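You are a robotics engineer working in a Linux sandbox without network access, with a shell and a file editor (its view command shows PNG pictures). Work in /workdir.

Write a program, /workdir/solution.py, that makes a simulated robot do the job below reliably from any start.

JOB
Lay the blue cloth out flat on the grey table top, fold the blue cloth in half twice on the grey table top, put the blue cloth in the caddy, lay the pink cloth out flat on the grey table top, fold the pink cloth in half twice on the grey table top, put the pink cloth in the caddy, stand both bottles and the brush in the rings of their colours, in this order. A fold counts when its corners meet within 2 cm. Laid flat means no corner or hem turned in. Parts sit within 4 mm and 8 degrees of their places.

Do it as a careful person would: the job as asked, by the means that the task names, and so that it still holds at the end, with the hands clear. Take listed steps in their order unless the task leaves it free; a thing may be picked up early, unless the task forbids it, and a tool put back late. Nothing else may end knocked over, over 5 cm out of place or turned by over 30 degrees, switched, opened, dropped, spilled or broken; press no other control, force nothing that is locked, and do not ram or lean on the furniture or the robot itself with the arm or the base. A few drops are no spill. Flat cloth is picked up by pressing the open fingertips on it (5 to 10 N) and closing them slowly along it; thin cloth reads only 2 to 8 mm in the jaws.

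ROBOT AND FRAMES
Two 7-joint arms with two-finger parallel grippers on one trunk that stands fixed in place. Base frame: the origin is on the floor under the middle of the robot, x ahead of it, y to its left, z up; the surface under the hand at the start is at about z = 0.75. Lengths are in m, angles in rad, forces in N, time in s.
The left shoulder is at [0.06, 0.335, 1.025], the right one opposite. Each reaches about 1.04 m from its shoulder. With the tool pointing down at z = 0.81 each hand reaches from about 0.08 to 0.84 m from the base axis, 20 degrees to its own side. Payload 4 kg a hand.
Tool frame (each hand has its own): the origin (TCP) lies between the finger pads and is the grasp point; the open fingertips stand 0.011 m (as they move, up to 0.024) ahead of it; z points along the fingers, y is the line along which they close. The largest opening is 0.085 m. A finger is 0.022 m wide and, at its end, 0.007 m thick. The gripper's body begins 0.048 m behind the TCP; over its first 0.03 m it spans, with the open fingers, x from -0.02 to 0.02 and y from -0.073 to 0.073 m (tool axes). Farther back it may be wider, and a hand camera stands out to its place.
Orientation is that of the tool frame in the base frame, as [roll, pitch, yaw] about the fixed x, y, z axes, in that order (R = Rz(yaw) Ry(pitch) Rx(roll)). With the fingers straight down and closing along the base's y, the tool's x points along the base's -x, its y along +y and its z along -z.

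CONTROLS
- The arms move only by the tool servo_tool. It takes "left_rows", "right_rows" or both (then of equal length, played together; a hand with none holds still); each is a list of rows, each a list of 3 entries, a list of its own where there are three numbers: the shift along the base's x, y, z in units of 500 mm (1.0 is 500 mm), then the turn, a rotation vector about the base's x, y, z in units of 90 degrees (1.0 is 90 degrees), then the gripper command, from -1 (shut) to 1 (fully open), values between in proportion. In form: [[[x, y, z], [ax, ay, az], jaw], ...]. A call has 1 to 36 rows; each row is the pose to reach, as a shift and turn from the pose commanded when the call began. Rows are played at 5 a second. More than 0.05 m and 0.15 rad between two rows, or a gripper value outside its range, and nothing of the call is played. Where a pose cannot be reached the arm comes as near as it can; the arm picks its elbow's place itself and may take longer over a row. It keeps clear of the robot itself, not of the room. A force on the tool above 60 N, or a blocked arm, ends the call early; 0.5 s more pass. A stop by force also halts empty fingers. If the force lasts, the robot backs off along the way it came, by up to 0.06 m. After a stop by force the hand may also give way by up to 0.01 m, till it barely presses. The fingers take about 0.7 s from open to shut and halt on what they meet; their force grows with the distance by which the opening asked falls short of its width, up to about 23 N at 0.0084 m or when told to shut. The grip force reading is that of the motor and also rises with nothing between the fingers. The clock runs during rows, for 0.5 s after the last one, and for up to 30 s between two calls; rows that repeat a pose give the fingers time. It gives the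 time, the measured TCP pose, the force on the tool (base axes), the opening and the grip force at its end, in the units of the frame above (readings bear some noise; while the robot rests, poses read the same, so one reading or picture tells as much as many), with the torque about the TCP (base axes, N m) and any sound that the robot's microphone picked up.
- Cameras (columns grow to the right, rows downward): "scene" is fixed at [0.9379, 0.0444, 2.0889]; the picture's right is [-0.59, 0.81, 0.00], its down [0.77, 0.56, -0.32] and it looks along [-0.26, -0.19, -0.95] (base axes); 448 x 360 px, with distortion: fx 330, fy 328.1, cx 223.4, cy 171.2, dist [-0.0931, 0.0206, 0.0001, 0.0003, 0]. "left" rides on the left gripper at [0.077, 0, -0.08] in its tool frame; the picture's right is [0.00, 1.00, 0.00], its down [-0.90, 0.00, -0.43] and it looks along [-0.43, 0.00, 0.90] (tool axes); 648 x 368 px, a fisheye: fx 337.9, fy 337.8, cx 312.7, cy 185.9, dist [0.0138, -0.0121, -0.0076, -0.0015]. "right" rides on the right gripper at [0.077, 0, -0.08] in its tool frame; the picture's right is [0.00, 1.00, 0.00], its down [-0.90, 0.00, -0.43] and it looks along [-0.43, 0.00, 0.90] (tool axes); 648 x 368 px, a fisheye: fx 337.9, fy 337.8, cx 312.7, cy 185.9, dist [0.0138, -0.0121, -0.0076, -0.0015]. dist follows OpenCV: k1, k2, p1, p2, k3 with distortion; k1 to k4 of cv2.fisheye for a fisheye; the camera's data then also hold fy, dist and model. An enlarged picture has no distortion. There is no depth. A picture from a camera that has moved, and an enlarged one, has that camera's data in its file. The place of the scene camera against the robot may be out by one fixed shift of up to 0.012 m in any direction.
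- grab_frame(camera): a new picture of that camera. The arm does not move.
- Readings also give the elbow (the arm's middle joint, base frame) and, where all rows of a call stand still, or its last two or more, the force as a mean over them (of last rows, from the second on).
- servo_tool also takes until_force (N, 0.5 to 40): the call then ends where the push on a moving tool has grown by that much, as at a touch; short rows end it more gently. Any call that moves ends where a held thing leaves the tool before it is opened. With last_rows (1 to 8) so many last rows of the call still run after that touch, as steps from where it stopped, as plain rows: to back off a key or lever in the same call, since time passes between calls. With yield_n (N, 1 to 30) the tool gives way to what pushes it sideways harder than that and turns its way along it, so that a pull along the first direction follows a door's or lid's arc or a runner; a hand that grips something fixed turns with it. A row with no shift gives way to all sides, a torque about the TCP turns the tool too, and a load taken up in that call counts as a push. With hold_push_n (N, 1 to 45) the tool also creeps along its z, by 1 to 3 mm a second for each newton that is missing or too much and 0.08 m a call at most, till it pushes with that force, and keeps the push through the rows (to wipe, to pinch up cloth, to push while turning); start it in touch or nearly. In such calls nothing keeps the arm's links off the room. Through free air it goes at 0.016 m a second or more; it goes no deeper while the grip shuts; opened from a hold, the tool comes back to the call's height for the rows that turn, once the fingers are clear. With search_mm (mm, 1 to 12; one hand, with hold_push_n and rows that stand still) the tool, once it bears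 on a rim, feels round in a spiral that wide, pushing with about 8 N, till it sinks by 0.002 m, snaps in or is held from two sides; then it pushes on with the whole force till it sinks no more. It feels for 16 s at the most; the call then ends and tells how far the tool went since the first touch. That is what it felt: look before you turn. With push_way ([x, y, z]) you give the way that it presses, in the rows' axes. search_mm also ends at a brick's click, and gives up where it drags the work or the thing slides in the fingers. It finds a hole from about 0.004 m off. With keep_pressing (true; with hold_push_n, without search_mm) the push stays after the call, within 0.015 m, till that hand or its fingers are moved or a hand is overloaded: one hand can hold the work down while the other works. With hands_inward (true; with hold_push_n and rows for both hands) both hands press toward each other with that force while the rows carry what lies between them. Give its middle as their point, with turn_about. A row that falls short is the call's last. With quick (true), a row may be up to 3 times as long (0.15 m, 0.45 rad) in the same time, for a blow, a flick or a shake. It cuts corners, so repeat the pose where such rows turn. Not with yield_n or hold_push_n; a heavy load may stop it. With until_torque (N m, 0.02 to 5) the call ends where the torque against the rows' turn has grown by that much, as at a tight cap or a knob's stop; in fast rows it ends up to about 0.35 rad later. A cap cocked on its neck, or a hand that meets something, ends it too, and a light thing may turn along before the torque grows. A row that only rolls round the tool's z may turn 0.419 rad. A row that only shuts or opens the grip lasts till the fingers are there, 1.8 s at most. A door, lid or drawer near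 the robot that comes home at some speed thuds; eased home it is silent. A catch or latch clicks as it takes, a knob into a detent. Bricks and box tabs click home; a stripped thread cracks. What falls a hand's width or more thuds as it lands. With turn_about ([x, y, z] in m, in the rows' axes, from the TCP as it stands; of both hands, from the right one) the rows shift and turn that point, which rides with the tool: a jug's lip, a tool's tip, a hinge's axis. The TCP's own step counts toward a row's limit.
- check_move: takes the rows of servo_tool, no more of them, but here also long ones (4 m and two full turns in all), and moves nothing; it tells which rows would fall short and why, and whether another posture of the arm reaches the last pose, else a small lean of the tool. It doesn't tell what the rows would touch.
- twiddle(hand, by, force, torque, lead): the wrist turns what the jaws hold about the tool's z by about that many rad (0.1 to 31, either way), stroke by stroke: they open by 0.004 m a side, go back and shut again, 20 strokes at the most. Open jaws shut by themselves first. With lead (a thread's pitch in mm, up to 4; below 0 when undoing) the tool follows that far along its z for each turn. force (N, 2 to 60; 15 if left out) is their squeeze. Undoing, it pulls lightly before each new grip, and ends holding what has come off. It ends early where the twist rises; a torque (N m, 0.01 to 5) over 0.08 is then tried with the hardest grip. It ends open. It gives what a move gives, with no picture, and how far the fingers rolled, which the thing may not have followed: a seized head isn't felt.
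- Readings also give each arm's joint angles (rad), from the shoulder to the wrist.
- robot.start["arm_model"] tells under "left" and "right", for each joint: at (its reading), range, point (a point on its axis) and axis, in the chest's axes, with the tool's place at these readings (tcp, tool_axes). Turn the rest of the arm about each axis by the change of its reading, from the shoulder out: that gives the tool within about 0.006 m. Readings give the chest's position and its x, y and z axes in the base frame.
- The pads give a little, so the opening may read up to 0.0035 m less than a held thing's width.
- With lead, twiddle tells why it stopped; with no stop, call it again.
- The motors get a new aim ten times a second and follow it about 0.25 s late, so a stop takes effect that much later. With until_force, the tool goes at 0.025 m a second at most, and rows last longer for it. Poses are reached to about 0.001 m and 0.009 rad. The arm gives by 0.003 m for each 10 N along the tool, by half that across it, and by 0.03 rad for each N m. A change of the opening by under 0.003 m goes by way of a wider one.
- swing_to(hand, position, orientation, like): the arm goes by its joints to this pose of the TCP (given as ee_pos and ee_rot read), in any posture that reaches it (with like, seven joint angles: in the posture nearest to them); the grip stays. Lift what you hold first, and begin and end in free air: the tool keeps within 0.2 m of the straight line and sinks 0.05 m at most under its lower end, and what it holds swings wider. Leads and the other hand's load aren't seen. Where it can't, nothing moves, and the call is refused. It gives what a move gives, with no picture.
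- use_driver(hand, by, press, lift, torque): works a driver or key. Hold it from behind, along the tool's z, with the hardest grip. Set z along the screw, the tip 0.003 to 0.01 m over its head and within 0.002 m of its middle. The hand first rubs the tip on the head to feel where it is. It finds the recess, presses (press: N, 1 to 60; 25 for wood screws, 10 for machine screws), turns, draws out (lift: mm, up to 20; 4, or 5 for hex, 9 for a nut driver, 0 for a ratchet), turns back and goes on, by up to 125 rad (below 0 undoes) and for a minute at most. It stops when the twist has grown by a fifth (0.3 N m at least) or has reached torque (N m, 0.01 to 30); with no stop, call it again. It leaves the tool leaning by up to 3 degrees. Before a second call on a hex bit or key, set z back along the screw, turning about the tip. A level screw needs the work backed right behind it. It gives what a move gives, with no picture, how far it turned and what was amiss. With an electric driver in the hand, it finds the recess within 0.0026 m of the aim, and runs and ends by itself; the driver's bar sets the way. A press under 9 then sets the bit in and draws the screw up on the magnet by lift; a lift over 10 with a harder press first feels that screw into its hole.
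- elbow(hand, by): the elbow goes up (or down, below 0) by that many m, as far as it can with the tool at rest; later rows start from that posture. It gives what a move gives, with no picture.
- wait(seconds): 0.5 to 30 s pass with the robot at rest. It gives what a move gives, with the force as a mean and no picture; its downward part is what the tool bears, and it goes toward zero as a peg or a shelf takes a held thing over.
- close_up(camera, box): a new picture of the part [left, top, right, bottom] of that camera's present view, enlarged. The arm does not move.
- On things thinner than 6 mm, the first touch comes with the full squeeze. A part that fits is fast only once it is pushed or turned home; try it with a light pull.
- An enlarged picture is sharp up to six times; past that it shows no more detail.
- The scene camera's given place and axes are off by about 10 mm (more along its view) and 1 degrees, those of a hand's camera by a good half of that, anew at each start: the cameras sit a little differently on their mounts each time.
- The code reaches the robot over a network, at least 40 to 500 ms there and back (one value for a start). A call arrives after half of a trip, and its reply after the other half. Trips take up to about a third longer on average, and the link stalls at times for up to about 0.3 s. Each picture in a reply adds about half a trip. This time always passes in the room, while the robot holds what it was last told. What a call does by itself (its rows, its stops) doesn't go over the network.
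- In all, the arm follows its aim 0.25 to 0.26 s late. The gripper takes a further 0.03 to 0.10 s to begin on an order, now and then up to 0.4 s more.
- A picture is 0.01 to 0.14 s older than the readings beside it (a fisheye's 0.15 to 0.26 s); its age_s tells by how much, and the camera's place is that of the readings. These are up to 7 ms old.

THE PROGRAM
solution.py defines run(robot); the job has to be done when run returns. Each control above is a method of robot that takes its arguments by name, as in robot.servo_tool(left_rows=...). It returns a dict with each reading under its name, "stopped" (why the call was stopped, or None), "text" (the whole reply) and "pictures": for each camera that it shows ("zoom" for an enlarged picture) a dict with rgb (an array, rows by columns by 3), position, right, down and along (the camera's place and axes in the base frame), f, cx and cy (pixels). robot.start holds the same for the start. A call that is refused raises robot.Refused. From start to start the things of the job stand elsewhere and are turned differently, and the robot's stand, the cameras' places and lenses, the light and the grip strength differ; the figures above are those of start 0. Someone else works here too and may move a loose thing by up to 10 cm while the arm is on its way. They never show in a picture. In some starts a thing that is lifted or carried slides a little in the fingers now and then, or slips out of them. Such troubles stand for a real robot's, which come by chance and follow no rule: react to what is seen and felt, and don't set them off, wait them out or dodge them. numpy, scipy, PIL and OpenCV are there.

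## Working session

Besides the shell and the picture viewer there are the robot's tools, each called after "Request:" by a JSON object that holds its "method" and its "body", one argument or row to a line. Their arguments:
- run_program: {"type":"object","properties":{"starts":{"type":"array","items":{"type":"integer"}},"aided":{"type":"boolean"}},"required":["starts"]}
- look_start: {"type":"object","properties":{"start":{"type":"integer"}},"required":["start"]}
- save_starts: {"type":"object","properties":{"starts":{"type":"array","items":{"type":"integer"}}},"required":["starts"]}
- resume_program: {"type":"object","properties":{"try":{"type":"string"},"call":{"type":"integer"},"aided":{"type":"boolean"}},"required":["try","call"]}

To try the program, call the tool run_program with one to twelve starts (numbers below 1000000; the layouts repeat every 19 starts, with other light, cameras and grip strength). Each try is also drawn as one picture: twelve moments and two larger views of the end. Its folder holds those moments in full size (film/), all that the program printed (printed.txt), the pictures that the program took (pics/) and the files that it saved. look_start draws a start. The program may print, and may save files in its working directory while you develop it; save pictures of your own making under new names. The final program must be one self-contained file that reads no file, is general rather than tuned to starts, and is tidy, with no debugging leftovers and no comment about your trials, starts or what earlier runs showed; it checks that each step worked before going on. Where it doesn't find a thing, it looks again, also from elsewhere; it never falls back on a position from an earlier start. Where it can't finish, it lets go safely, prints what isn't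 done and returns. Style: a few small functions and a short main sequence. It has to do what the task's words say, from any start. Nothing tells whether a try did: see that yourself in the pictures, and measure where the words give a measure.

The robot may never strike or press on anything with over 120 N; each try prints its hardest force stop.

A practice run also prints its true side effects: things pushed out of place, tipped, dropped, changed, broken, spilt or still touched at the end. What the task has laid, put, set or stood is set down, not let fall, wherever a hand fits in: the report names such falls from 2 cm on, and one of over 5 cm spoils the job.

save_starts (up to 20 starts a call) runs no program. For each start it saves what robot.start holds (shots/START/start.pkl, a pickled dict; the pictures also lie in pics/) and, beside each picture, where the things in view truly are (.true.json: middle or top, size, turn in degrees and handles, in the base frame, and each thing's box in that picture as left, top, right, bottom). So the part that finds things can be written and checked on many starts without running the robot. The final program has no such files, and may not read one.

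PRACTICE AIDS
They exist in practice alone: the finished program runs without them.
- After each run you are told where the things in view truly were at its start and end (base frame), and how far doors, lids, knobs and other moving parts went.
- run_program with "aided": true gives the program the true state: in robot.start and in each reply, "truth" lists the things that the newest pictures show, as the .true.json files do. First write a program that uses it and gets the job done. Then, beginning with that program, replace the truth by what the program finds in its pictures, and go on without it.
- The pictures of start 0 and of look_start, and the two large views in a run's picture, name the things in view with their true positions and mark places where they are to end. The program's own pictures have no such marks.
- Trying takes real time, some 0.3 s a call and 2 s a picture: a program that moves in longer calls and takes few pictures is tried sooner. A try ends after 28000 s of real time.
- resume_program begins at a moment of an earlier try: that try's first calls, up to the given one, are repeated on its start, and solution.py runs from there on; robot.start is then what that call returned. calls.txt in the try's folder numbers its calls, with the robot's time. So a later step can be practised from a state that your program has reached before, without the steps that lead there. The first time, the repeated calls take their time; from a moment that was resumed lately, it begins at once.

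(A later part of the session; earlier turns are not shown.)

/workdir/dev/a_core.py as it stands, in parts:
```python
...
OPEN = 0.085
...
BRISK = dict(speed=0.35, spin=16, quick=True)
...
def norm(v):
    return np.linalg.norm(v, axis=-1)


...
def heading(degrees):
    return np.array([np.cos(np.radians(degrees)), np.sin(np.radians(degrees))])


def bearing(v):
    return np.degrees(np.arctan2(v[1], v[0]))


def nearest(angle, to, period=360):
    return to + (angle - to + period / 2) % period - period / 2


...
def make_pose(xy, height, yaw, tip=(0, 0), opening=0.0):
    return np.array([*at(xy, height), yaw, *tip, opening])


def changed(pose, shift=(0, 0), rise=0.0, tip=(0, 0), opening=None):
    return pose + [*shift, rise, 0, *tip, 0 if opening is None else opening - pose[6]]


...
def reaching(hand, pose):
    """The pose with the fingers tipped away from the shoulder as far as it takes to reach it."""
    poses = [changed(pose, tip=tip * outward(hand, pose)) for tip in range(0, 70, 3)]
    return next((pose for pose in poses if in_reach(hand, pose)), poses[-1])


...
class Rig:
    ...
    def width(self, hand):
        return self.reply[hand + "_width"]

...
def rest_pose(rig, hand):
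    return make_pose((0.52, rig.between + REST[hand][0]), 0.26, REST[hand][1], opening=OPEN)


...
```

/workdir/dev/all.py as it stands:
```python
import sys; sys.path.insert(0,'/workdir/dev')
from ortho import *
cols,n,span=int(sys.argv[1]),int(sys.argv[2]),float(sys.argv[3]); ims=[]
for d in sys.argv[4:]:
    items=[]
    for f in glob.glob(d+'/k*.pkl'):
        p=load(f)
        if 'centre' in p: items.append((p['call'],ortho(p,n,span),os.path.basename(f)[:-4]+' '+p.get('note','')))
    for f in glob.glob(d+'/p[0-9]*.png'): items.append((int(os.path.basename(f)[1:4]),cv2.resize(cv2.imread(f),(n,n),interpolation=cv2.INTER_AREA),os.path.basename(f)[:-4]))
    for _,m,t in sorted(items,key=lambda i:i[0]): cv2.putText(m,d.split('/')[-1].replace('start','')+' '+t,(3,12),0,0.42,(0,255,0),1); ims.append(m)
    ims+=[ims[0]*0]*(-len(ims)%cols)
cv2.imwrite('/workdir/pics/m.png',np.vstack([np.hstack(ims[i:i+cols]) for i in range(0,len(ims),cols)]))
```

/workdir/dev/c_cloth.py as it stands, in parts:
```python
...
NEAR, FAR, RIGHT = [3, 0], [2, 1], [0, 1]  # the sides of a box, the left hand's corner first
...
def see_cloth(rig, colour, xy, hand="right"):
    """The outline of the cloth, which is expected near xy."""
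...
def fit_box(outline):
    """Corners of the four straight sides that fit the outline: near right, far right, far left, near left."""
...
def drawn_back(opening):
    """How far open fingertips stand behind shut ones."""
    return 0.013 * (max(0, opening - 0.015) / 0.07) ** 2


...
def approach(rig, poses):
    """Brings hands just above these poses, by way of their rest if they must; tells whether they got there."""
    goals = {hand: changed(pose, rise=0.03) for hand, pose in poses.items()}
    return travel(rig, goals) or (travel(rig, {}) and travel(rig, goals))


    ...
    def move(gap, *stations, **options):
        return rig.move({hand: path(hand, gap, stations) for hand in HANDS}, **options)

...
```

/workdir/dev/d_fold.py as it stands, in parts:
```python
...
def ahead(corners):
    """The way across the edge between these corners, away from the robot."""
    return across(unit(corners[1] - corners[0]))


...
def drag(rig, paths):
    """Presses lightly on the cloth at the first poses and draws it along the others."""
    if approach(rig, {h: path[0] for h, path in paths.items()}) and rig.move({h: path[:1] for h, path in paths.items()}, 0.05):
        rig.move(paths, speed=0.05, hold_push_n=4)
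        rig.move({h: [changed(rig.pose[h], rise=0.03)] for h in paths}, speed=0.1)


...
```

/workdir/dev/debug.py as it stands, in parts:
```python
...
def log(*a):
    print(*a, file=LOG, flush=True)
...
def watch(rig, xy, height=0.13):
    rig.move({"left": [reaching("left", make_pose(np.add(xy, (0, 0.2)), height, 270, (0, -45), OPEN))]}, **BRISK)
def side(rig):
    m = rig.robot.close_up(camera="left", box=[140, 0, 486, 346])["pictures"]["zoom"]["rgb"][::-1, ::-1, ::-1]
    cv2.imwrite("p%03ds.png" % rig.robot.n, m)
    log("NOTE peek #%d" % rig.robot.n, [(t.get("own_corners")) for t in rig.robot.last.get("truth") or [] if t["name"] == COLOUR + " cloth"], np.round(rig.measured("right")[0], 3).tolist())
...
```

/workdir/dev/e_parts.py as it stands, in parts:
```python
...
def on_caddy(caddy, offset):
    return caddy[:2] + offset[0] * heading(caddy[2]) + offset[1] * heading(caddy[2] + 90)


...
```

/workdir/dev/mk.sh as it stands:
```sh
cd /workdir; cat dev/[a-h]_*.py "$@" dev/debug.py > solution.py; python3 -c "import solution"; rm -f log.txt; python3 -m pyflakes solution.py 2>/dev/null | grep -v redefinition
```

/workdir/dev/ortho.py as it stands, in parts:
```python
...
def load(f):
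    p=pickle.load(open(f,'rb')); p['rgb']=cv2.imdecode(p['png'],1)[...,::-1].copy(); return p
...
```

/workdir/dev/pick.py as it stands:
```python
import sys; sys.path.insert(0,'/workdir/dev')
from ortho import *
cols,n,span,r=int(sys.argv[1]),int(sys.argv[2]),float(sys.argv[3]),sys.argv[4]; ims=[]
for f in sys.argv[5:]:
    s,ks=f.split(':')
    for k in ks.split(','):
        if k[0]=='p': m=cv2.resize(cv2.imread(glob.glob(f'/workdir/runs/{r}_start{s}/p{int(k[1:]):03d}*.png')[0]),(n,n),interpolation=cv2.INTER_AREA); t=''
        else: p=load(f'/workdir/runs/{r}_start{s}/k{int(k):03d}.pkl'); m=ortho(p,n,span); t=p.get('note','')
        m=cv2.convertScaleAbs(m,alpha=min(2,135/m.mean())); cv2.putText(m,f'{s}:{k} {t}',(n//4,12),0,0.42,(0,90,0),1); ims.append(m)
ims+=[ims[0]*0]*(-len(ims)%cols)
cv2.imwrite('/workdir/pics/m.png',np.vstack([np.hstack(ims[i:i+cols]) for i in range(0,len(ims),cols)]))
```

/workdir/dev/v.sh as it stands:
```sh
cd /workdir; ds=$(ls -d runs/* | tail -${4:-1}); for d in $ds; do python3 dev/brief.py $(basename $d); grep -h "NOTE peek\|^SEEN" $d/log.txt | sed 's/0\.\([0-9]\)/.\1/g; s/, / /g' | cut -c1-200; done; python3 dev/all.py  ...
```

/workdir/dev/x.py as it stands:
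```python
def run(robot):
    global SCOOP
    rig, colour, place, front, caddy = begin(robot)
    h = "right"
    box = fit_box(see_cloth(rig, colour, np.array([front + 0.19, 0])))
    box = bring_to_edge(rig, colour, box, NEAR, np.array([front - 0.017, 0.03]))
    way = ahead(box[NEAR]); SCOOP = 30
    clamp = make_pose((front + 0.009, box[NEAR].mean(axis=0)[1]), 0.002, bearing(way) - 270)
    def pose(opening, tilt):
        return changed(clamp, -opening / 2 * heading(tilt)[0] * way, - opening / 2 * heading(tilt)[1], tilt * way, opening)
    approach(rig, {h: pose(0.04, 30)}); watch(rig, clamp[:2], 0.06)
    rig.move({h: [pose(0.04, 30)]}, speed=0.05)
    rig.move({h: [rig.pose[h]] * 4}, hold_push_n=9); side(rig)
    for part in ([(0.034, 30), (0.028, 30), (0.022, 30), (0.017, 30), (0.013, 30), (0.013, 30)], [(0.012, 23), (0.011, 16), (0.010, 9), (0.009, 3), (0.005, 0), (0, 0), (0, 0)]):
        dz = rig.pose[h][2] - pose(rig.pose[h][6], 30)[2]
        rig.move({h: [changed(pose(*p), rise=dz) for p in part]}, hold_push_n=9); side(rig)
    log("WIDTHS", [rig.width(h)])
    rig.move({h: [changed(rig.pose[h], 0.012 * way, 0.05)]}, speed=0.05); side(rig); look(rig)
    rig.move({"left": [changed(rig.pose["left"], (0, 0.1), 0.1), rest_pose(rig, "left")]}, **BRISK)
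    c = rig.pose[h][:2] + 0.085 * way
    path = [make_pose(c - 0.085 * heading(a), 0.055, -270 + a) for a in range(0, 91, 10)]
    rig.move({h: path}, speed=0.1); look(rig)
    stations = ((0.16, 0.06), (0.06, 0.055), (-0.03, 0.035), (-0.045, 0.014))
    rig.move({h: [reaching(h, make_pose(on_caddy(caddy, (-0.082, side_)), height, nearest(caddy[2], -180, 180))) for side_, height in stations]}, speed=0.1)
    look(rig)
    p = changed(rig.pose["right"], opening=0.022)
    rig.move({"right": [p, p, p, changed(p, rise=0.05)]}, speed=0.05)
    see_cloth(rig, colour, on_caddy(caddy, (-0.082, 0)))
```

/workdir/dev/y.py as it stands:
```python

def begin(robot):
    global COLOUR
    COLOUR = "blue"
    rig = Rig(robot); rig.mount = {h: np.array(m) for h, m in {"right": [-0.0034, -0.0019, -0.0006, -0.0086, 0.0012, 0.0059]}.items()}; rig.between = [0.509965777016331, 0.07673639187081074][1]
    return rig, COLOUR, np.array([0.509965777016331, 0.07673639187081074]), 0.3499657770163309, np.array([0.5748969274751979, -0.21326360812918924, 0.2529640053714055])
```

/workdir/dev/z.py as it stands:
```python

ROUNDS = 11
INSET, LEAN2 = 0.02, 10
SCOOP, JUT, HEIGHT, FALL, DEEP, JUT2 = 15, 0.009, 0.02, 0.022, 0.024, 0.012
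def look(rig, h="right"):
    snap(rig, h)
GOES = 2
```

View /workdir/pics/m.png

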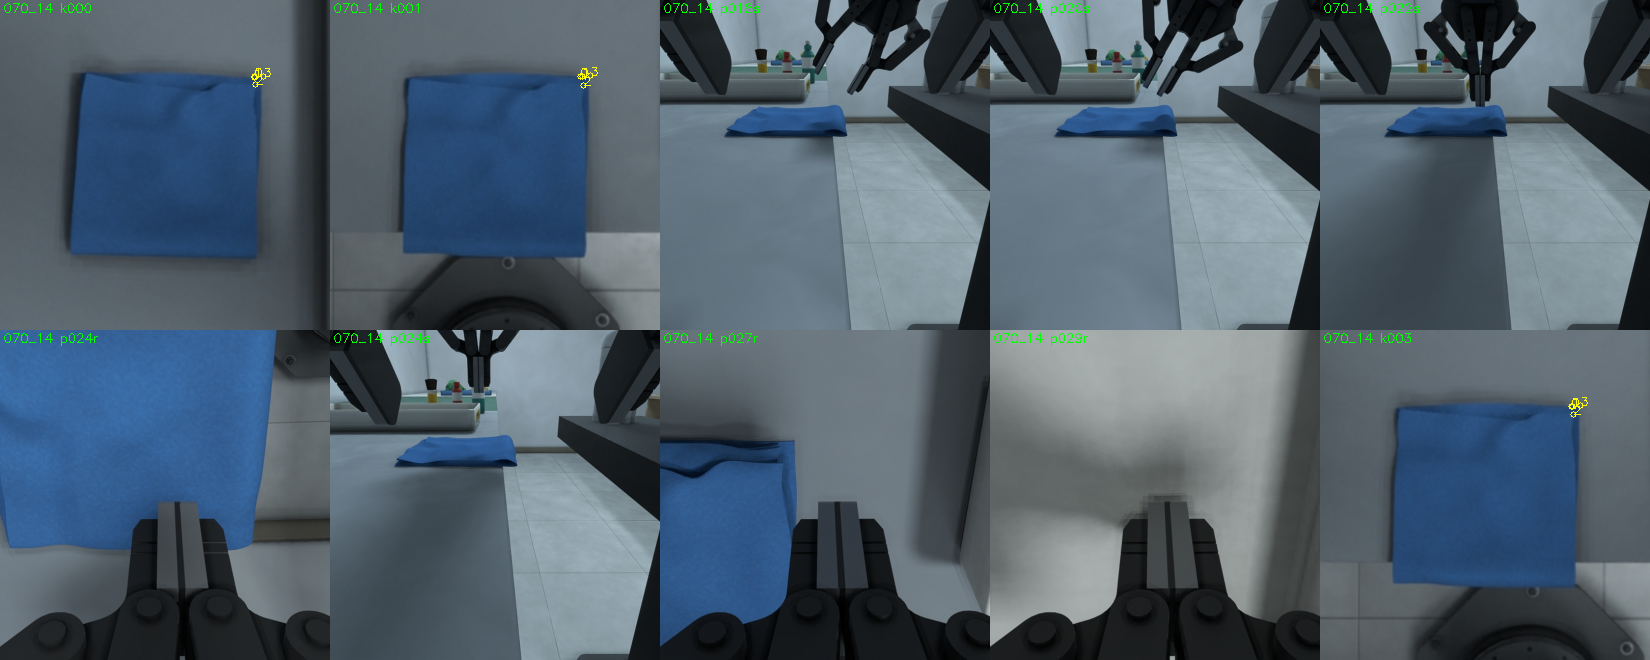

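```bash
cd /workdir; grep -A1 "#1[0-6] .*right\|#21" runs/070_start14/log.txt | cut -c1-620; python3 - <<'E'
import cv2
m=cv2.imread('/workdir/shots/2/pics/000_scene.png'); cv2.imwrite('/workdir/pics/m.png',cv2.resize(m[:230,40:330],None,fx=3,fy=3))
E
```

```text
   #10 pic 1 right
see_cloth (, blue, [0.3989, 0.03]) -> arr
--
   #11 t=307 w43 travel right 0.342 0.029 0.772 -272 30 -1 0.040 miss 35 w 0.0399 F [-0.5, 0.7, 0.0] q 1.8 0.7 0.7 2.1 0.2 0.3 -3.0 elb -0.07 NOTOK 
     TEXT right hand out of reach, approached as far as the arm can: row 15 (row 15: the arm would meet the robot's body; short by 0.034 m and 0.0 rad) | right joints allow a turn about the tool's z of: [0.0, -6.283]
   #12 t=311 w45 travel right 0.520 -0.223 1.010 -150 0 0 0.085 miss 1 w 0.0848 F [0.1, -0.1, 0.2] q -0.3 0.5 -0.9 1.4 0.4 1.4 -0.1 elb -0.40  
  SWING {'hand': 'right', 'position': [0.52, -0.22326360812918924, 1.034], 'orientation': [3.141592653589793, 4.440892098500626e-16, 0.5235987755982989], 'like': [0.3, 0.4, 0.1, 1.4, 0, 1.35, 0.17453292519943295]}
   #14 t=321 w50 travel right 0.342 0.029 0.772 -272 30 -1 0.040 miss 37 w 0.0401 F [0.0, 0.2, 0.2] q 1.8 0.7 0.7 2.1 0.2 0.3 -3.0 elb -0.07 NOTOK 
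     TEXT right hand out of reach, approached as far as the arm can: row 11 (row 11: the arm would meet the robot's body; short by 0.034 m and 0.0 rad) | right joints allow a turn about the tool's z of: [0.0, -6.283]
--
   #16 t=324 w52 run right 0.342 0.029 0.742 -272 30 -1 0.040 miss 67 w 0.0401 F [0.3, -0.2, 0.6] q 1.8 0.7 0.7 2.1 0.2 0.3 -3.0 elb -0.07 NOTOK 
     TEXT right hand out of reach, approached as far as the arm can: row 1 (row 1: the arm would meet the robot's body; short by 0.01 m and 0.0 rad) | right joints allow a turn about the tool's z of: [0.0, -6.283]
--
   #21 t=329 w57 run right 0.359 0.028 0.793 -272 0 0 0.000 miss 22 w 0.0001 F [-0.7, -0.2, -0.2] q 0.9 0.7 0.0 1.8 -0.0 0.7 -2.4 elb -0.12 NOTOK 
     TEXT right joints allow a turn about the tool's z of: [1.571, -6.283]
```

```bash
cd /workdir; python3 dev/brief.py 068_start2; python3 dev/brief.py 065_start2; python3 dev/brief.py 064_start2;  grep -h "TEXT" runs/068_*/log.txt | grep -o "(row [0-9]*: [^;]*" | cut -d: -f2 | sort | uniq -c; python3 - <<'E'
import pickle,numpy as np,solution as S
s=pickle.load(open('/workdir/shots/2/start.pkl','rb')); p=s['pictures']['scene']; print(p['position'])
E
```

```text
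068_start2 (variant 0) (front 0.2454 3.8) 
  pink t=24 4#16:31 w2.5 
  blue t=53 6#28:29 w8.3 7#38:31 12#53:30 w2.9,7.7 !#58 move l m140  the held thing left the too !#58 move r m136  the held thing left the too 13#65:36 w7.0,2.6 15#79:43 w2.0,2.2 16#90:58 w2.1,3.0 17#101:57 w2.1,3.1 18#112:58 w2.0,7.1 19#123:62 w2.8,4.4 20#134:60 w2.3,6.6 21#145:78 w1.9,2.3 22#156:69 w2.1,2.4 23#168:85 (twirl 91) 24#175:83 25#182:83 (j-8 0h2) 26#189:84 (STOPPED the blue cloth does not lie flat) Sr
065_start2 (front 0.2508) 
  pink t=27 4#16:31 w1.5 
  blue t=52 6#28:29 w2.4 7#38:44 12#53:43 w8.1,8.7 14#67:57 w1.7,1.6 15#78:100{98 z11} 16#85:100{98 z10} 17#92:100{98 z10} (square) w2.6,2.0 18#103:100{98 z18} 19#110:100{100 z17} (square) w1.4,1.8 20#121:100{98 z12} 21#128:100{98 z12} (CRASH TypeError: fold() takes 3 positional arguments but 4 were given)
      2  joint 4 at its end (1 is at the shoulder)
[ 0.6262 -0.2534  2.0665]
```

View /workdir/pics/m.png

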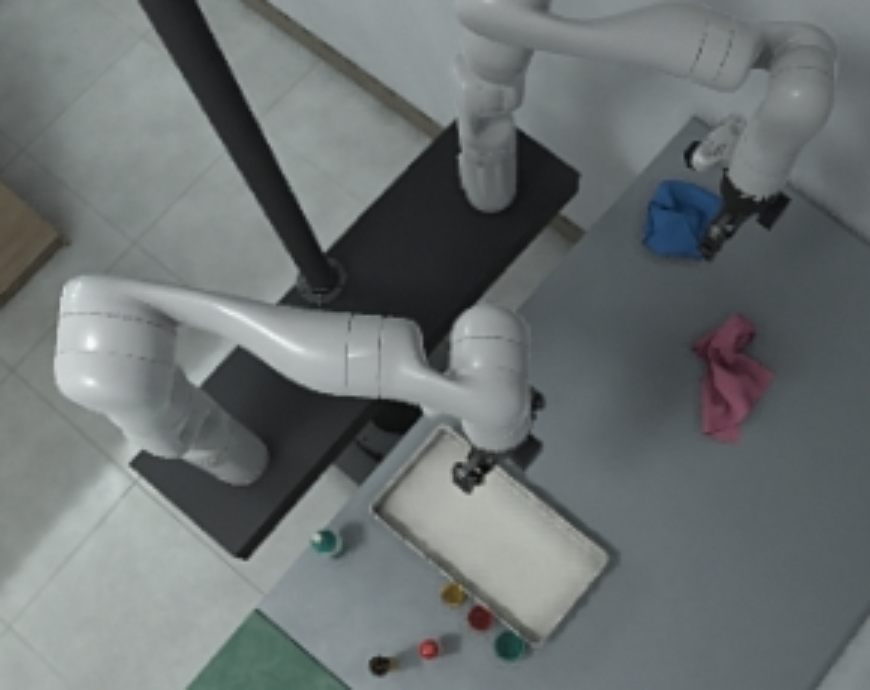

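```bash
cd /workdir; sed -i 's/bearing(way) - 270/bearing(way) - 90/; s/-270 + a/-90 + a/; s/nearest(caddy\[2\], -180, 180)/nearest(caddy[2], 0, 180)/' dev/x.py; sed -i 's/box=\[140, 0, 486, 346\]/box=[213, 130, 413, 330]/' dev/debug.py; sh dev/mk.sh dev/z.py dev/y.py dev/x.py
```

```text
(no output)
```

Request:
{"method": "resume_program", "body": {
  "try": "068_start14",
  "call": 130,
  "aided": true
}}

```text
start 14: the program ran to its end; ended at 332 s after 31 calls; force stops 0; side effects: none; picture: runs/071_start14/film.png
truly, at the start (base frame, m): blue cloth middle [0.448, 0.39, 0.767], its own corners [[0.469, 0.42, 0.75], [0.461, 0.337, 0.761], [0.494, 0.379, 0.771], [0.503, 0.508, 0.751]], 30% lying open; grey table top top [0.75, 0.05, 0.75], turned 90.0 degrees; caddy top [0.572, -0.215, 0.754], turned -90.0 degrees; pink cloth middle [0.718, 0.288, 0.767], its own corners [[0.655, 0.356, 0.751], [0.69, 0.27, 0.751], [0.825, 0.217, 0.751], [0.811, 0.322, 0.754]], 24% lying open; spray bottle middle [0.409, -0.465, 0.81], turned 55.0 degrees; polish bottle middle [0.475, -0.488, 0.795], turned -49.0 degrees; dusting brush middle [0.533, -0.412, 0.798], turned 164.0 degrees; panel caddy middle [0.572, -0.238, 0.77], turned -90.0 degrees
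truly, at the end (base frame, m): blue cloth middle [0.493, -0.216, 0.757], its own corners [[0.544, -0.143, 0.755], [0.548, -0.144, 0.756], [0.562, -0.162, 0.757], [0.545, -0.144, 0.755]], 27% lying open; grey table top top [0.75, 0.05, 0.75], turned 90.0 degrees; caddy top [0.572, -0.215, 0.754], turned -90.0 degrees; pink cloth middle [0.617, 0.499, 0.765], its own corners [[0.534, 0.506, 0.751], [0.589, 0.462, 0.753], [0.667, 0.469, 0.751], [0.728, 0.545, 0.755]], 23% lying open; spray bottle middle [0.409, -0.465, 0.81], turned 55.0 degrees; polish bottle middle [0.475, -0.488, 0.795], turned -49.0 degrees; dusting brush middle [0.533, -0.412, 0.798], turned 164.0 degrees; panel caddy middle [0.572, -0.238, 0.77], turned -90.0 degrees
```

```bash
cd /workdir; sh dev/v.sh 5 330 0.24
```

```text
071_start14 
  blue t=286 #3:26{F2 10/8} 1#10:26{F2 10/9} (j0 0h-0) w9.9 2#31:27{F2 26/26}
SEEN k000 #3 t=286 blue cover .26 [[132 130 132 135] [1 2 1 3] 2] [[.609 -.067 .752] [.608 -.067 .753] [.603 -.068 .757] [.609 -.074 .751]] .26 .768
SEEN k001 #10 t=301 blue cover .26 [[132 131 132 133] [2 2 2 4] 2] [[.464 -.036 .752] [.464 -.037 .753] [.458 -.038 .756] [.465 -.043 .751]] .27 .761
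NOTE peek #15 [[[.467 -.037 .752] [.466 -.038 .753] [.461 -.039 .756] [.467 -.044 .751]]] [.347 .029 .739]
NOTE peek #17 [[[.467 -.037 .752] [.466 -.037 .753] [.461 -.039 .757] [.467 -.044 .751]]] [.357 .029 .748]
NOTE peek #19 [[[.47 -.035 .752] [.469 -.035 .753] [.466 -.036 .756] [.47 -.042 .751]]] [.363 .03 .753]
NOTE peek #21 [[[.473 -.034 .752] [.472 -.035 .752] [.469 -.036 .756] [.473 -.041 .751]]] [.377 .028 .798]
NOTE peek #21 [[[.473 -.034 .752] [.472 -.035 .752] [.468 -.036 .756] [.473 -.041 .751]]] [.377 .028 .798]
NOTE peek #24 [[[.517 .017 .751] [.518 .018 .752] [.519 .016 .756] [.523 .015 .751]]] [.46 -.057 .805]
NOTE peek #26 [[[.544 -.143 .755] [.548 -.144 .755] [.562 -.163 .758] [.545 -.144 .755]]] [.493 -.259 .763]
SEEN k002 #31 t=332 blue cover .27 [[130 139 147 135] [0 4 14 5] 13] [[.544 -.143 .755] [.548 -.144 .756] [.562 -.162 .757] [.545 -.144 .755]] .27 .771
```

View /workdir/pics/m.png

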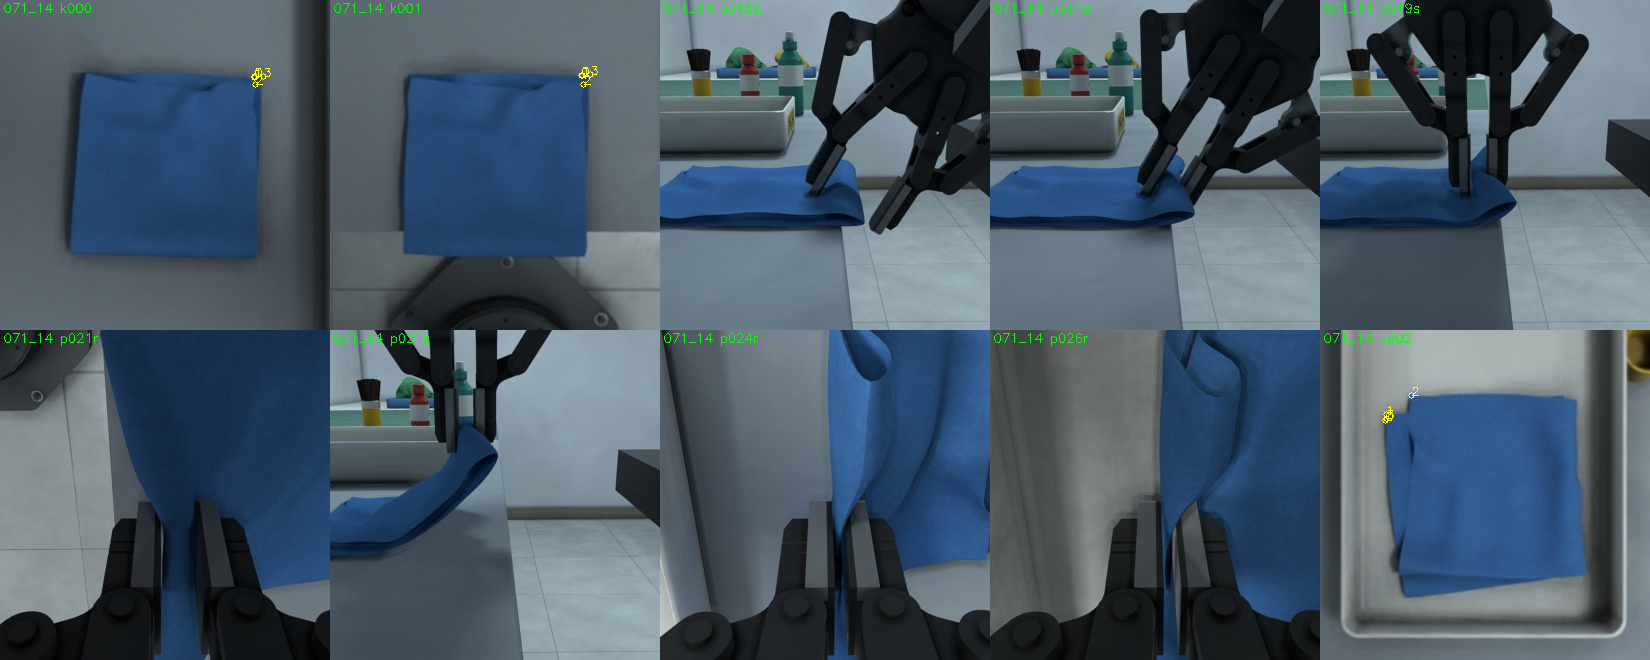

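```bash
cd /workdir; cat > dev/x.py <<'E'
def run(robot):
    rig, colour, place, front, caddy = begin(robot)
    h = "right"; T = 28
    box = fit_box(see_cloth(rig, colour, np.array([front + 0.19, 0])))
    turn = nearest(90 - bearing(box[0] - box[1]), 0)
    goal = np.array([front - 0.018 + norm(box[0] + box[1] - box[2] - box[3]) / 4, 0.03])
    drag(rig, {h: [make_pose(xy, 0.003 - drawn_back(OPEN), -135 + angle / 2, opening=OPEN) for xy, angle in ((box.mean(axis=0), -turn), (box.mean(axis=0), turn), (goal, turn))]})
    box = fit_box(see_cloth(rig, colour, goal))
    way = ahead(box[NEAR])
    clamp = make_pose((front + 0.01, box[NEAR].mean(axis=0)[1]), 0.002, bearing(way) - 90)
    def pose(opening, tilt):
        return changed(clamp, -opening / 2 * heading(tilt)[0] * way, - opening / 2 * heading(tilt)[1], tilt * way, opening)
    approach(rig, {h: pose(0.04, T)}); watch(rig, clamp[:2], 0.06)
    rig.move({h: [pose(0.04, T)]}, speed=0.05)
    rig.move({h: [rig.pose[h]] * 4}, hold_push_n=9); side(rig)
    for part in ([(0.034, T), (0.028, T), (0.022, T), (0.017, T), (0.014, T), (0.014, T)], [(0.013, 23), (0.012, 16), (0.011, 9), (0.01, 3), (0.005, 0), (0, 0), (0, 0)]):
        dz = rig.pose[h][2] - pose(rig.pose[h][6], T)[2]
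        rig.move({h: [changed(pose(*p), rise=dz) for p in part]}, hold_push_n=9); side(rig)
    log("WIDTHS", [rig.width(h)])
    rig.move({h: [changed(rig.pose[h], 0.012 * way, 0.05)]}, speed=0.05); side(rig); look(rig)
    rig.move({"left": [changed(rig.pose["left"], (0, 0.1), 0.1), rest_pose(rig, "left")]}, **BRISK)
    c = rig.pose[h][:2] + 0.085 * way
    path = [make_pose(c - 0.085 * heading(a), 0.055, -90 + a) for a in range(0, 91, 10)]
    rig.move({h: path}, speed=0.1); look(rig)
    stations = ((0.16, 0.06), (0.06, 0.055), (-0.03, 0.035), (-0.045, 0.014))
    rig.move({h: [reaching(h, make_pose(on_caddy(caddy, (-0.082, side_)), height, nearest(caddy[2], 0, 180))) for side_, height in stations]}, speed=0.1)
    look(rig)
    p = changed(rig.pose["right"], opening=0.022)
    rig.move({"right": [p, p, p, changed(p, rise=0.05)]}, speed=0.05)
    see_cloth(rig, colour, on_caddy(caddy, (-0.082, 0)))
E
sh dev/mk.sh dev/z.py dev/y.py dev/x.py
```

```text
(no output)
```

Request:
{"method": "resume_program", "body": {
  "try": "068_start14",
  "call": 130,
  "aided": true
}}

```text
start 14: the program ran to its end; ended at 330 s after 31 calls; force stops 0; side effects: none; picture: runs/072_start14/film.png
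truly, at the start (base frame, m): blue cloth middle [0.448, 0.39, 0.767], its own corners [[0.469, 0.42, 0.75], [0.461, 0.337, 0.761], [0.494, 0.379, 0.771], [0.503, 0.508, 0.751]], 30% lying open; grey table top top [0.75, 0.05, 0.75], turned 90.0 degrees; caddy top [0.572, -0.215, 0.754], turned -90.0 degrees; pink cloth middle [0.718, 0.288, 0.767], its own corners [[0.655, 0.356, 0.751], [0.69, 0.27, 0.751], [0.825, 0.217, 0.751], [0.811, 0.322, 0.754]], 24% lying open; spray bottle middle [0.409, -0.465, 0.81], turned 55.0 degrees; polish bottle middle [0.475, -0.488, 0.795], turned -49.0 degrees; dusting brush middle [0.533, -0.412, 0.798], turned 164.0 degrees; panel caddy middle [0.572, -0.238, 0.77], turned -90.0 degrees
truly, at the end (base frame, m): blue cloth middle [0.496, -0.224, 0.757], its own corners [[0.552, -0.289, 0.756], [0.553, -0.289, 0.759], [0.551, -0.287, 0.762], [0.552, -0.291, 0.755]], 26% lying open; grey table top top [0.75, 0.05, 0.75], turned 90.0 degrees; caddy top [0.572, -0.215, 0.754], turned -90.0 degrees; pink cloth middle [0.617, 0.499, 0.765], its own corners [[0.534, 0.506, 0.751], [0.589, 0.462, 0.753], [0.667, 0.469, 0.751], [0.728, 0.545, 0.755]], 23% lying open; spray bottle middle [0.409, -0.465, 0.81], turned 55.0 degrees; polish bottle middle [0.475, -0.488, 0.795], turned -49.0 degrees; dusting brush middle [0.533, -0.412, 0.798], turned 164.0 degrees; panel caddy middle [0.572, -0.238, 0.77], turned -90.0 degrees
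```

```bash
cd /workdir; sh dev/v.sh 5 330 0.24
```

```text
072_start14 
  blue t=286 #3:26{F2 10/8} 1#10:26{F2 13/7} w2.8 2#31:26{F2 8/4}
SEEN k000 #3 t=286 blue cover .26 [[132 130 132 135] [1 2 1 3] 2] [[.609 -.067 .752] [.608 -.067 .753] [.603 -.068 .757] [.609 -.074 .751]] .26 .768
SEEN k001 #10 t=301 blue cover .26 [[127 133 135 132] [3 1 2 3] 2] [[.337 -.035 .748] [.336 -.034 .751] [.333 -.029 .755] [.331 -.036 .744]] .25 .769
NOTE peek #15 [[[.339 -.034 .75] [.338 -.033 .752] [.336 -.028 .756] [.332 -.035 .746]]] [.348 .032 .74]
NOTE peek #17 [[[.336 -.028 .752] [.335 -.028 .755] [.336 -.026 .76] [.33 -.023 .749]]] [.358 .033 .747]
NOTE peek #19 [[[.348 -.017 .779] [.357 -.018 .786] [.369 -.02 .788] [.339 -.015 .769]]] [.365 .033 .752]
NOTE peek #21 [[[.369 -.022 .821] [.382 -.021 .831] [.393 -.019 .831] [.353 -.017 .813]]] [.378 .033 .798]
NOTE peek #21 [[[.369 -.022 .821] [.382 -.021 .831] [.393 -.019 .831] [.353 -.017 .813]]] [.378 .033 .798]
NOTE peek #24 [[[.517 -.059 .827] [.516 -.045 .836] [.514 -.035 .836] [.509 -.081 .817]]] [.462 -.05 .804]
NOTE peek #26 [[[.542 -.277 .789] [.545 -.261 .798] [.545 -.252 .798] [.545 -.283 .778]]] [.492 -.259 .764]
SEEN k002 #31 t=330 blue cover .26 [[125 130 134 136] [2 1 2 3] 3] [[.552 -.289 .756] [.553 -.289 .759] [.551 -.287 .762] [.552 -.291 .755]] .26 .772
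```

View /workdir/pics/m.png

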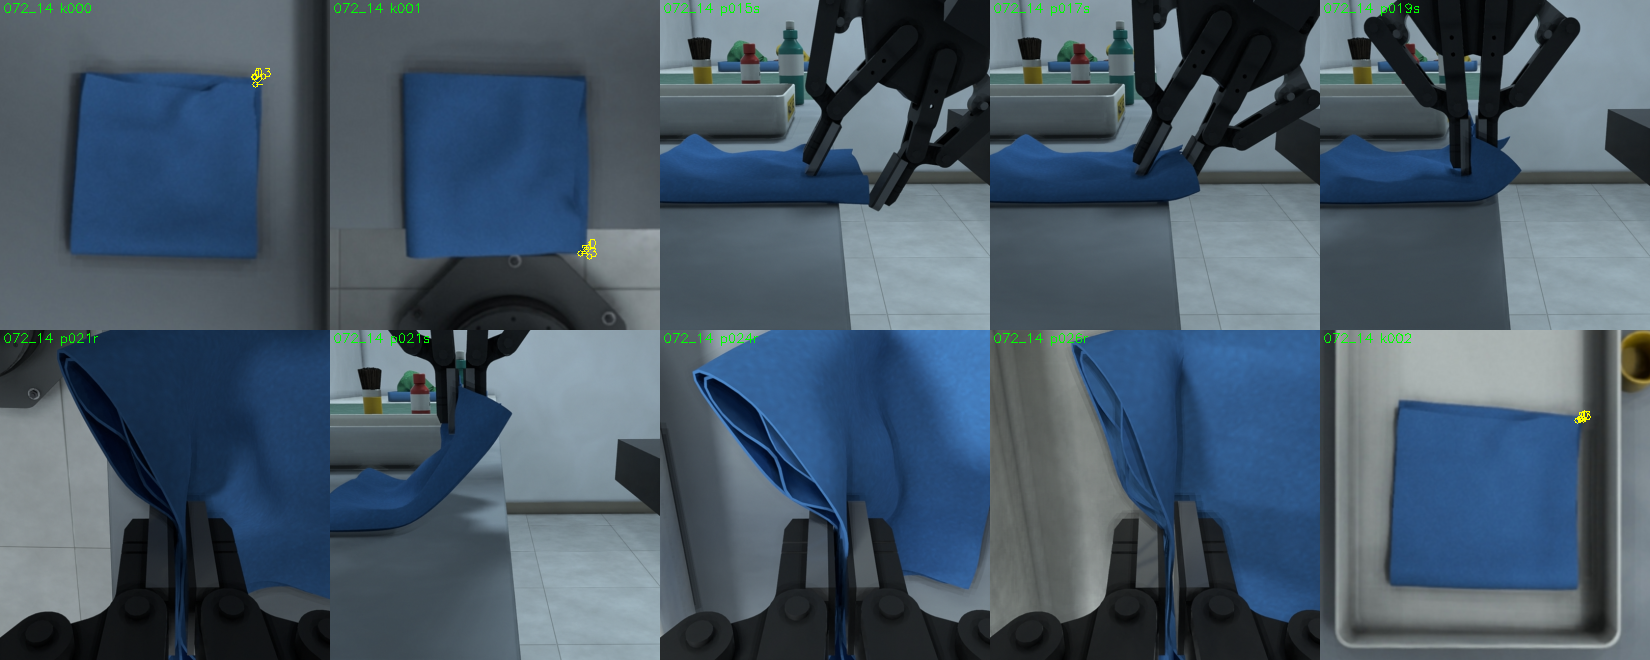

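```bash
cd /workdir; for s in 5 8 9; do python3 dev/brief.py 068_start$s | grep -o "\(pink t=[0-9]\{3\}\|(AGAIN)\).*" | sed 's/{F[^}]*}//g' | cut -c1-700; echo; done
```

```text
pink t=577 37#247:23 w1.7 38#257:23 w1.8,3.2 40#271:45 w2.6,2.8 41#282:73 w2.4,3.1 42#293:71 w4.4,2.7 43#304:69 w5.7,2.3 44#315:65 w1.8,2.4 45#326:52 w1.9,1.7 46#337:48 w2.4,2.4 47#348:47 w1.9,2.0 49#362:45 w2.2,2.6 50#373:96{90 z18} Sr (stroke 2) (stroke 3) 51#381:98{93 z13} 52#388:98{94 z13} (j-2 -1h-0) (square) w1.5,1.7 (STOPPED the pink cloth does not lie flat) Sr

(AGAIN) 31#202:39 w8.0 33#215:25 w2.5 35#229:29 w2.7,2.0 37#243:35 w9.3,2.7 38#254:44 w2.5,2.6 40#268:40 w1.9,2.4 41#279:49 w2.3,1.9 42#290:72 w1.9,8.3 !#296 move l m118  the held thing left the too 43#303:39 w2.9,8.9 45#317:49 w2.4,1.9 46#328:81 47#335:82 (j-1 -4h-1) (square) w1.5,1.8 48#346:100{98 z11} 49#353:99{97 z10} (j0 -10h2) 50#360:99{98 z10} (j1 0h3) w1.9,1.6 51#370:51 52#377:52 (j2 2h-2) w1.9,2.2 Sl 53#388:27 56#401:27 (j0 0h0) w2.4 57#413:26 
pink t=946 59#418:23 w3.3 61#431:31 w3.3,4.0 63#445:28 w9.3,2.7 65#459:37 w2.6,3.5 66#470:46 w2.3,3.0 67#481:46 w2.5,8.5 68#492:45 w2.0,5.4 69#503:32 w2.0,3.8 71#517:45 w8.5,2.0 72#528:94{91 z17} (twirl -178) 73#535:77 74#542:88 (j-5 -5h-13) (square) w1.8,1.4 75#553:97{93 z13} (stroke 0) Sr (stroke 3) 76#561:99{95 z13} 77#568:98{95 z13} (j-6 4h2) 78#575:98{94 z13} (j-2 2h3) (square) w1.9,1.6 Sl 79#587:100{97 z13} (twirl 180) 80#594:97{94 z13} 81#601:99{95 z13} (j0 0h-3) (square) w1.5,2.1 (STOPPED the pink cloth does not lie flat)

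(AGAIN) 24#146:34 w1.6 26#159:26 w2.9 28#173:25 w2.8,1.6 30#188:33 w2.2,2.3 32#202:44 w2.3,2.6 33#213:43 w3.4,2.3 34#224:43 w4.2,7.3 36#238:40 w4.0,2.9 38#252:43 w3.6,2.4 40#266:40 w3.7,2.3 42#280:40 w3.9,2.1 44#294:41 w2.5,2.8 (STOPPED the blue cloth does not lie flat)
```

```bash
cd /workdir; python3 dev/pick.py 8 210 0.36 068 5:40,41,42,43,44,45,46,47 2:15,16,17,18,19,20,21,22 9:30,32,33,34,36,38,40,42 8:61,63,65,66,67,68,69,71
```

```text
(no output)
```

View /workdir/pics/m.png

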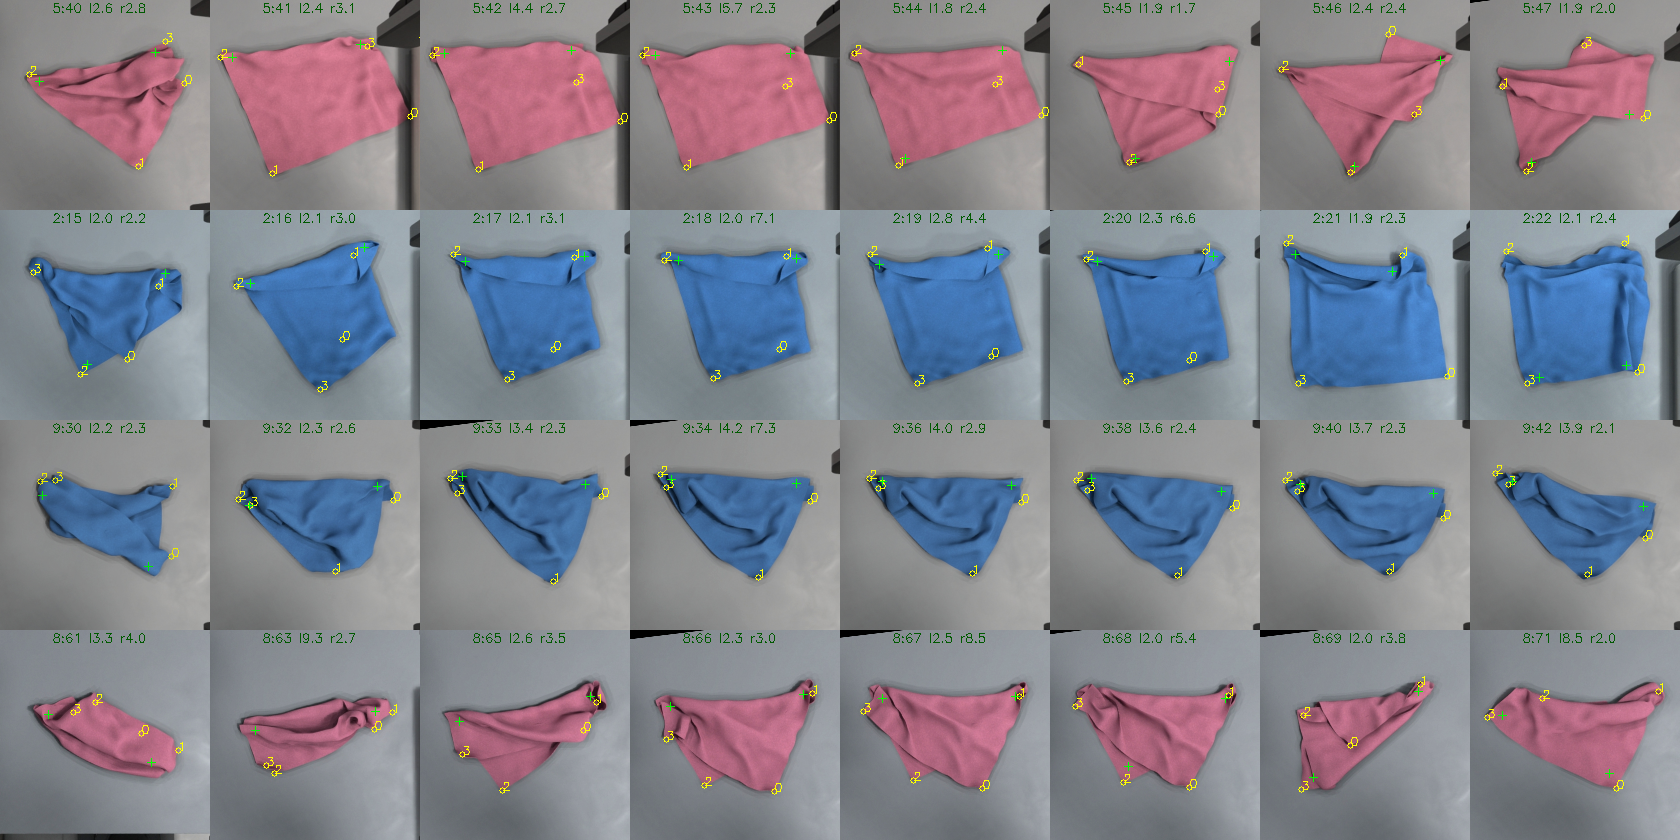

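```bash
cd /workdir; cat > dev/flats.py <<'E'
import sys,glob,subprocess
args=[]
for d in sorted(glob.glob(f'/workdir/runs/{sys.argv[1]}*')):
    S=[];
    for l in open(d+'/log.txt'):
        if l.startswith('NOTE square'): S=[]
        if l.startswith('NOTE jut') and S: S[-1]=S[-1]+['j']
        if l.startswith('SEEN'):
            w=l.split()
            if S and S[-1][-1]=='j' and float(S[-1][6])>.9 and float(w[6])<.6:
                f=[s for s in S if s[-1]!='j'][-1]; args.append(d.split('start')[-1]+':'+f[1][1:]); print(args[-1],*f[7:16],*f[-2:])
            S.append(w)
subprocess.run(['python3','dev/pick.py','6','280','0.3',sys.argv[1]]+args)
E
python3 dev/flats.py 068
```

```text
0:018 [[264, 258, 264, 264], [6, 2, 2, 4], 5] 1.0 0.761
0:034 [[268, 267, 265, 257], [5, 2, 2, 6], 6] 0.98 0.758
0:065 [[267, 259, 260, 264], [5, 8, 3, 7], 5] 0.97 0.761
1:019 [[256, 259, 261, 261], [3, 1, 1, 2], 3] 0.98 0.761
1:049 [[264, 257, 261, 262], [7, 2, 4, 6], 6] 0.98 0.766
11:019 [[259, 260, 266, 260], [2, 1, 1, 8], 7] 0.98 0.759
11:045 [[261, 259, 264, 264], [3, 2, 1, 2], 3] 0.98 0.762
14:017 [[263, 261, 262, 261], [1, 1, 1, 2], 3] 0.98 0.76
14:034 [[262, 257, 260, 263], [3, 1, 0, 2], 4] 0.97 0.759
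14:052 [[265, 257, 261, 263], [7, 1, 1, 3], 5] 0.97 0.76
14:069 [[266, 261, 263, 259], [2, 4, 1, 3], 4] 0.99 0.758
16:027 [[264, 265, 260, 264], [1, 1, 2, 1], 3] 0.99 0.762
16:044 [[261, 258, 267, 264], [3, 0, 1, 3], 3] 0.97 0.762
3:018 [[263, 264, 264, 262], [4, 1, 2, 2], 4] 0.99 0.756
3:047 [[266, 256, 268, 268], [6, 2, 2, 7], 5] 0.98 0.758
3:078 [[266, 269, 265, 264], [1, 2, 2, 1], 2] 0.99 0.76
4:019 [[263, 261, 260, 261], [1, 2, 7, 1], 5] 0.99 0.759
4:034 [[261, 259, 256, 260], [6, 2, 7, 1], 5] 0.97 0.76
5:027 [[262, 267, 266, 265], [1, 2, 4, 3], 4] 1.0 0.76
6:018 [[262, 258, 264, 264], [2, 3, 3, 1], 8] 0.97 0.761
6:035 [[268, 256, 259, 263], [6, 1, 2, 8], 6] 0.96 0.762
8:021 [[262, 261, 266, 260], [3, 1, 1, 5], 5] 1.0 0.755
8:048 [[260, 259, 261, 258], [3, 1, 2, 3], 4] 0.98 0.761
9:014 [[263, 259, 263, 264], [2, 1, 1, 1], 2] 1.0 0.755
```

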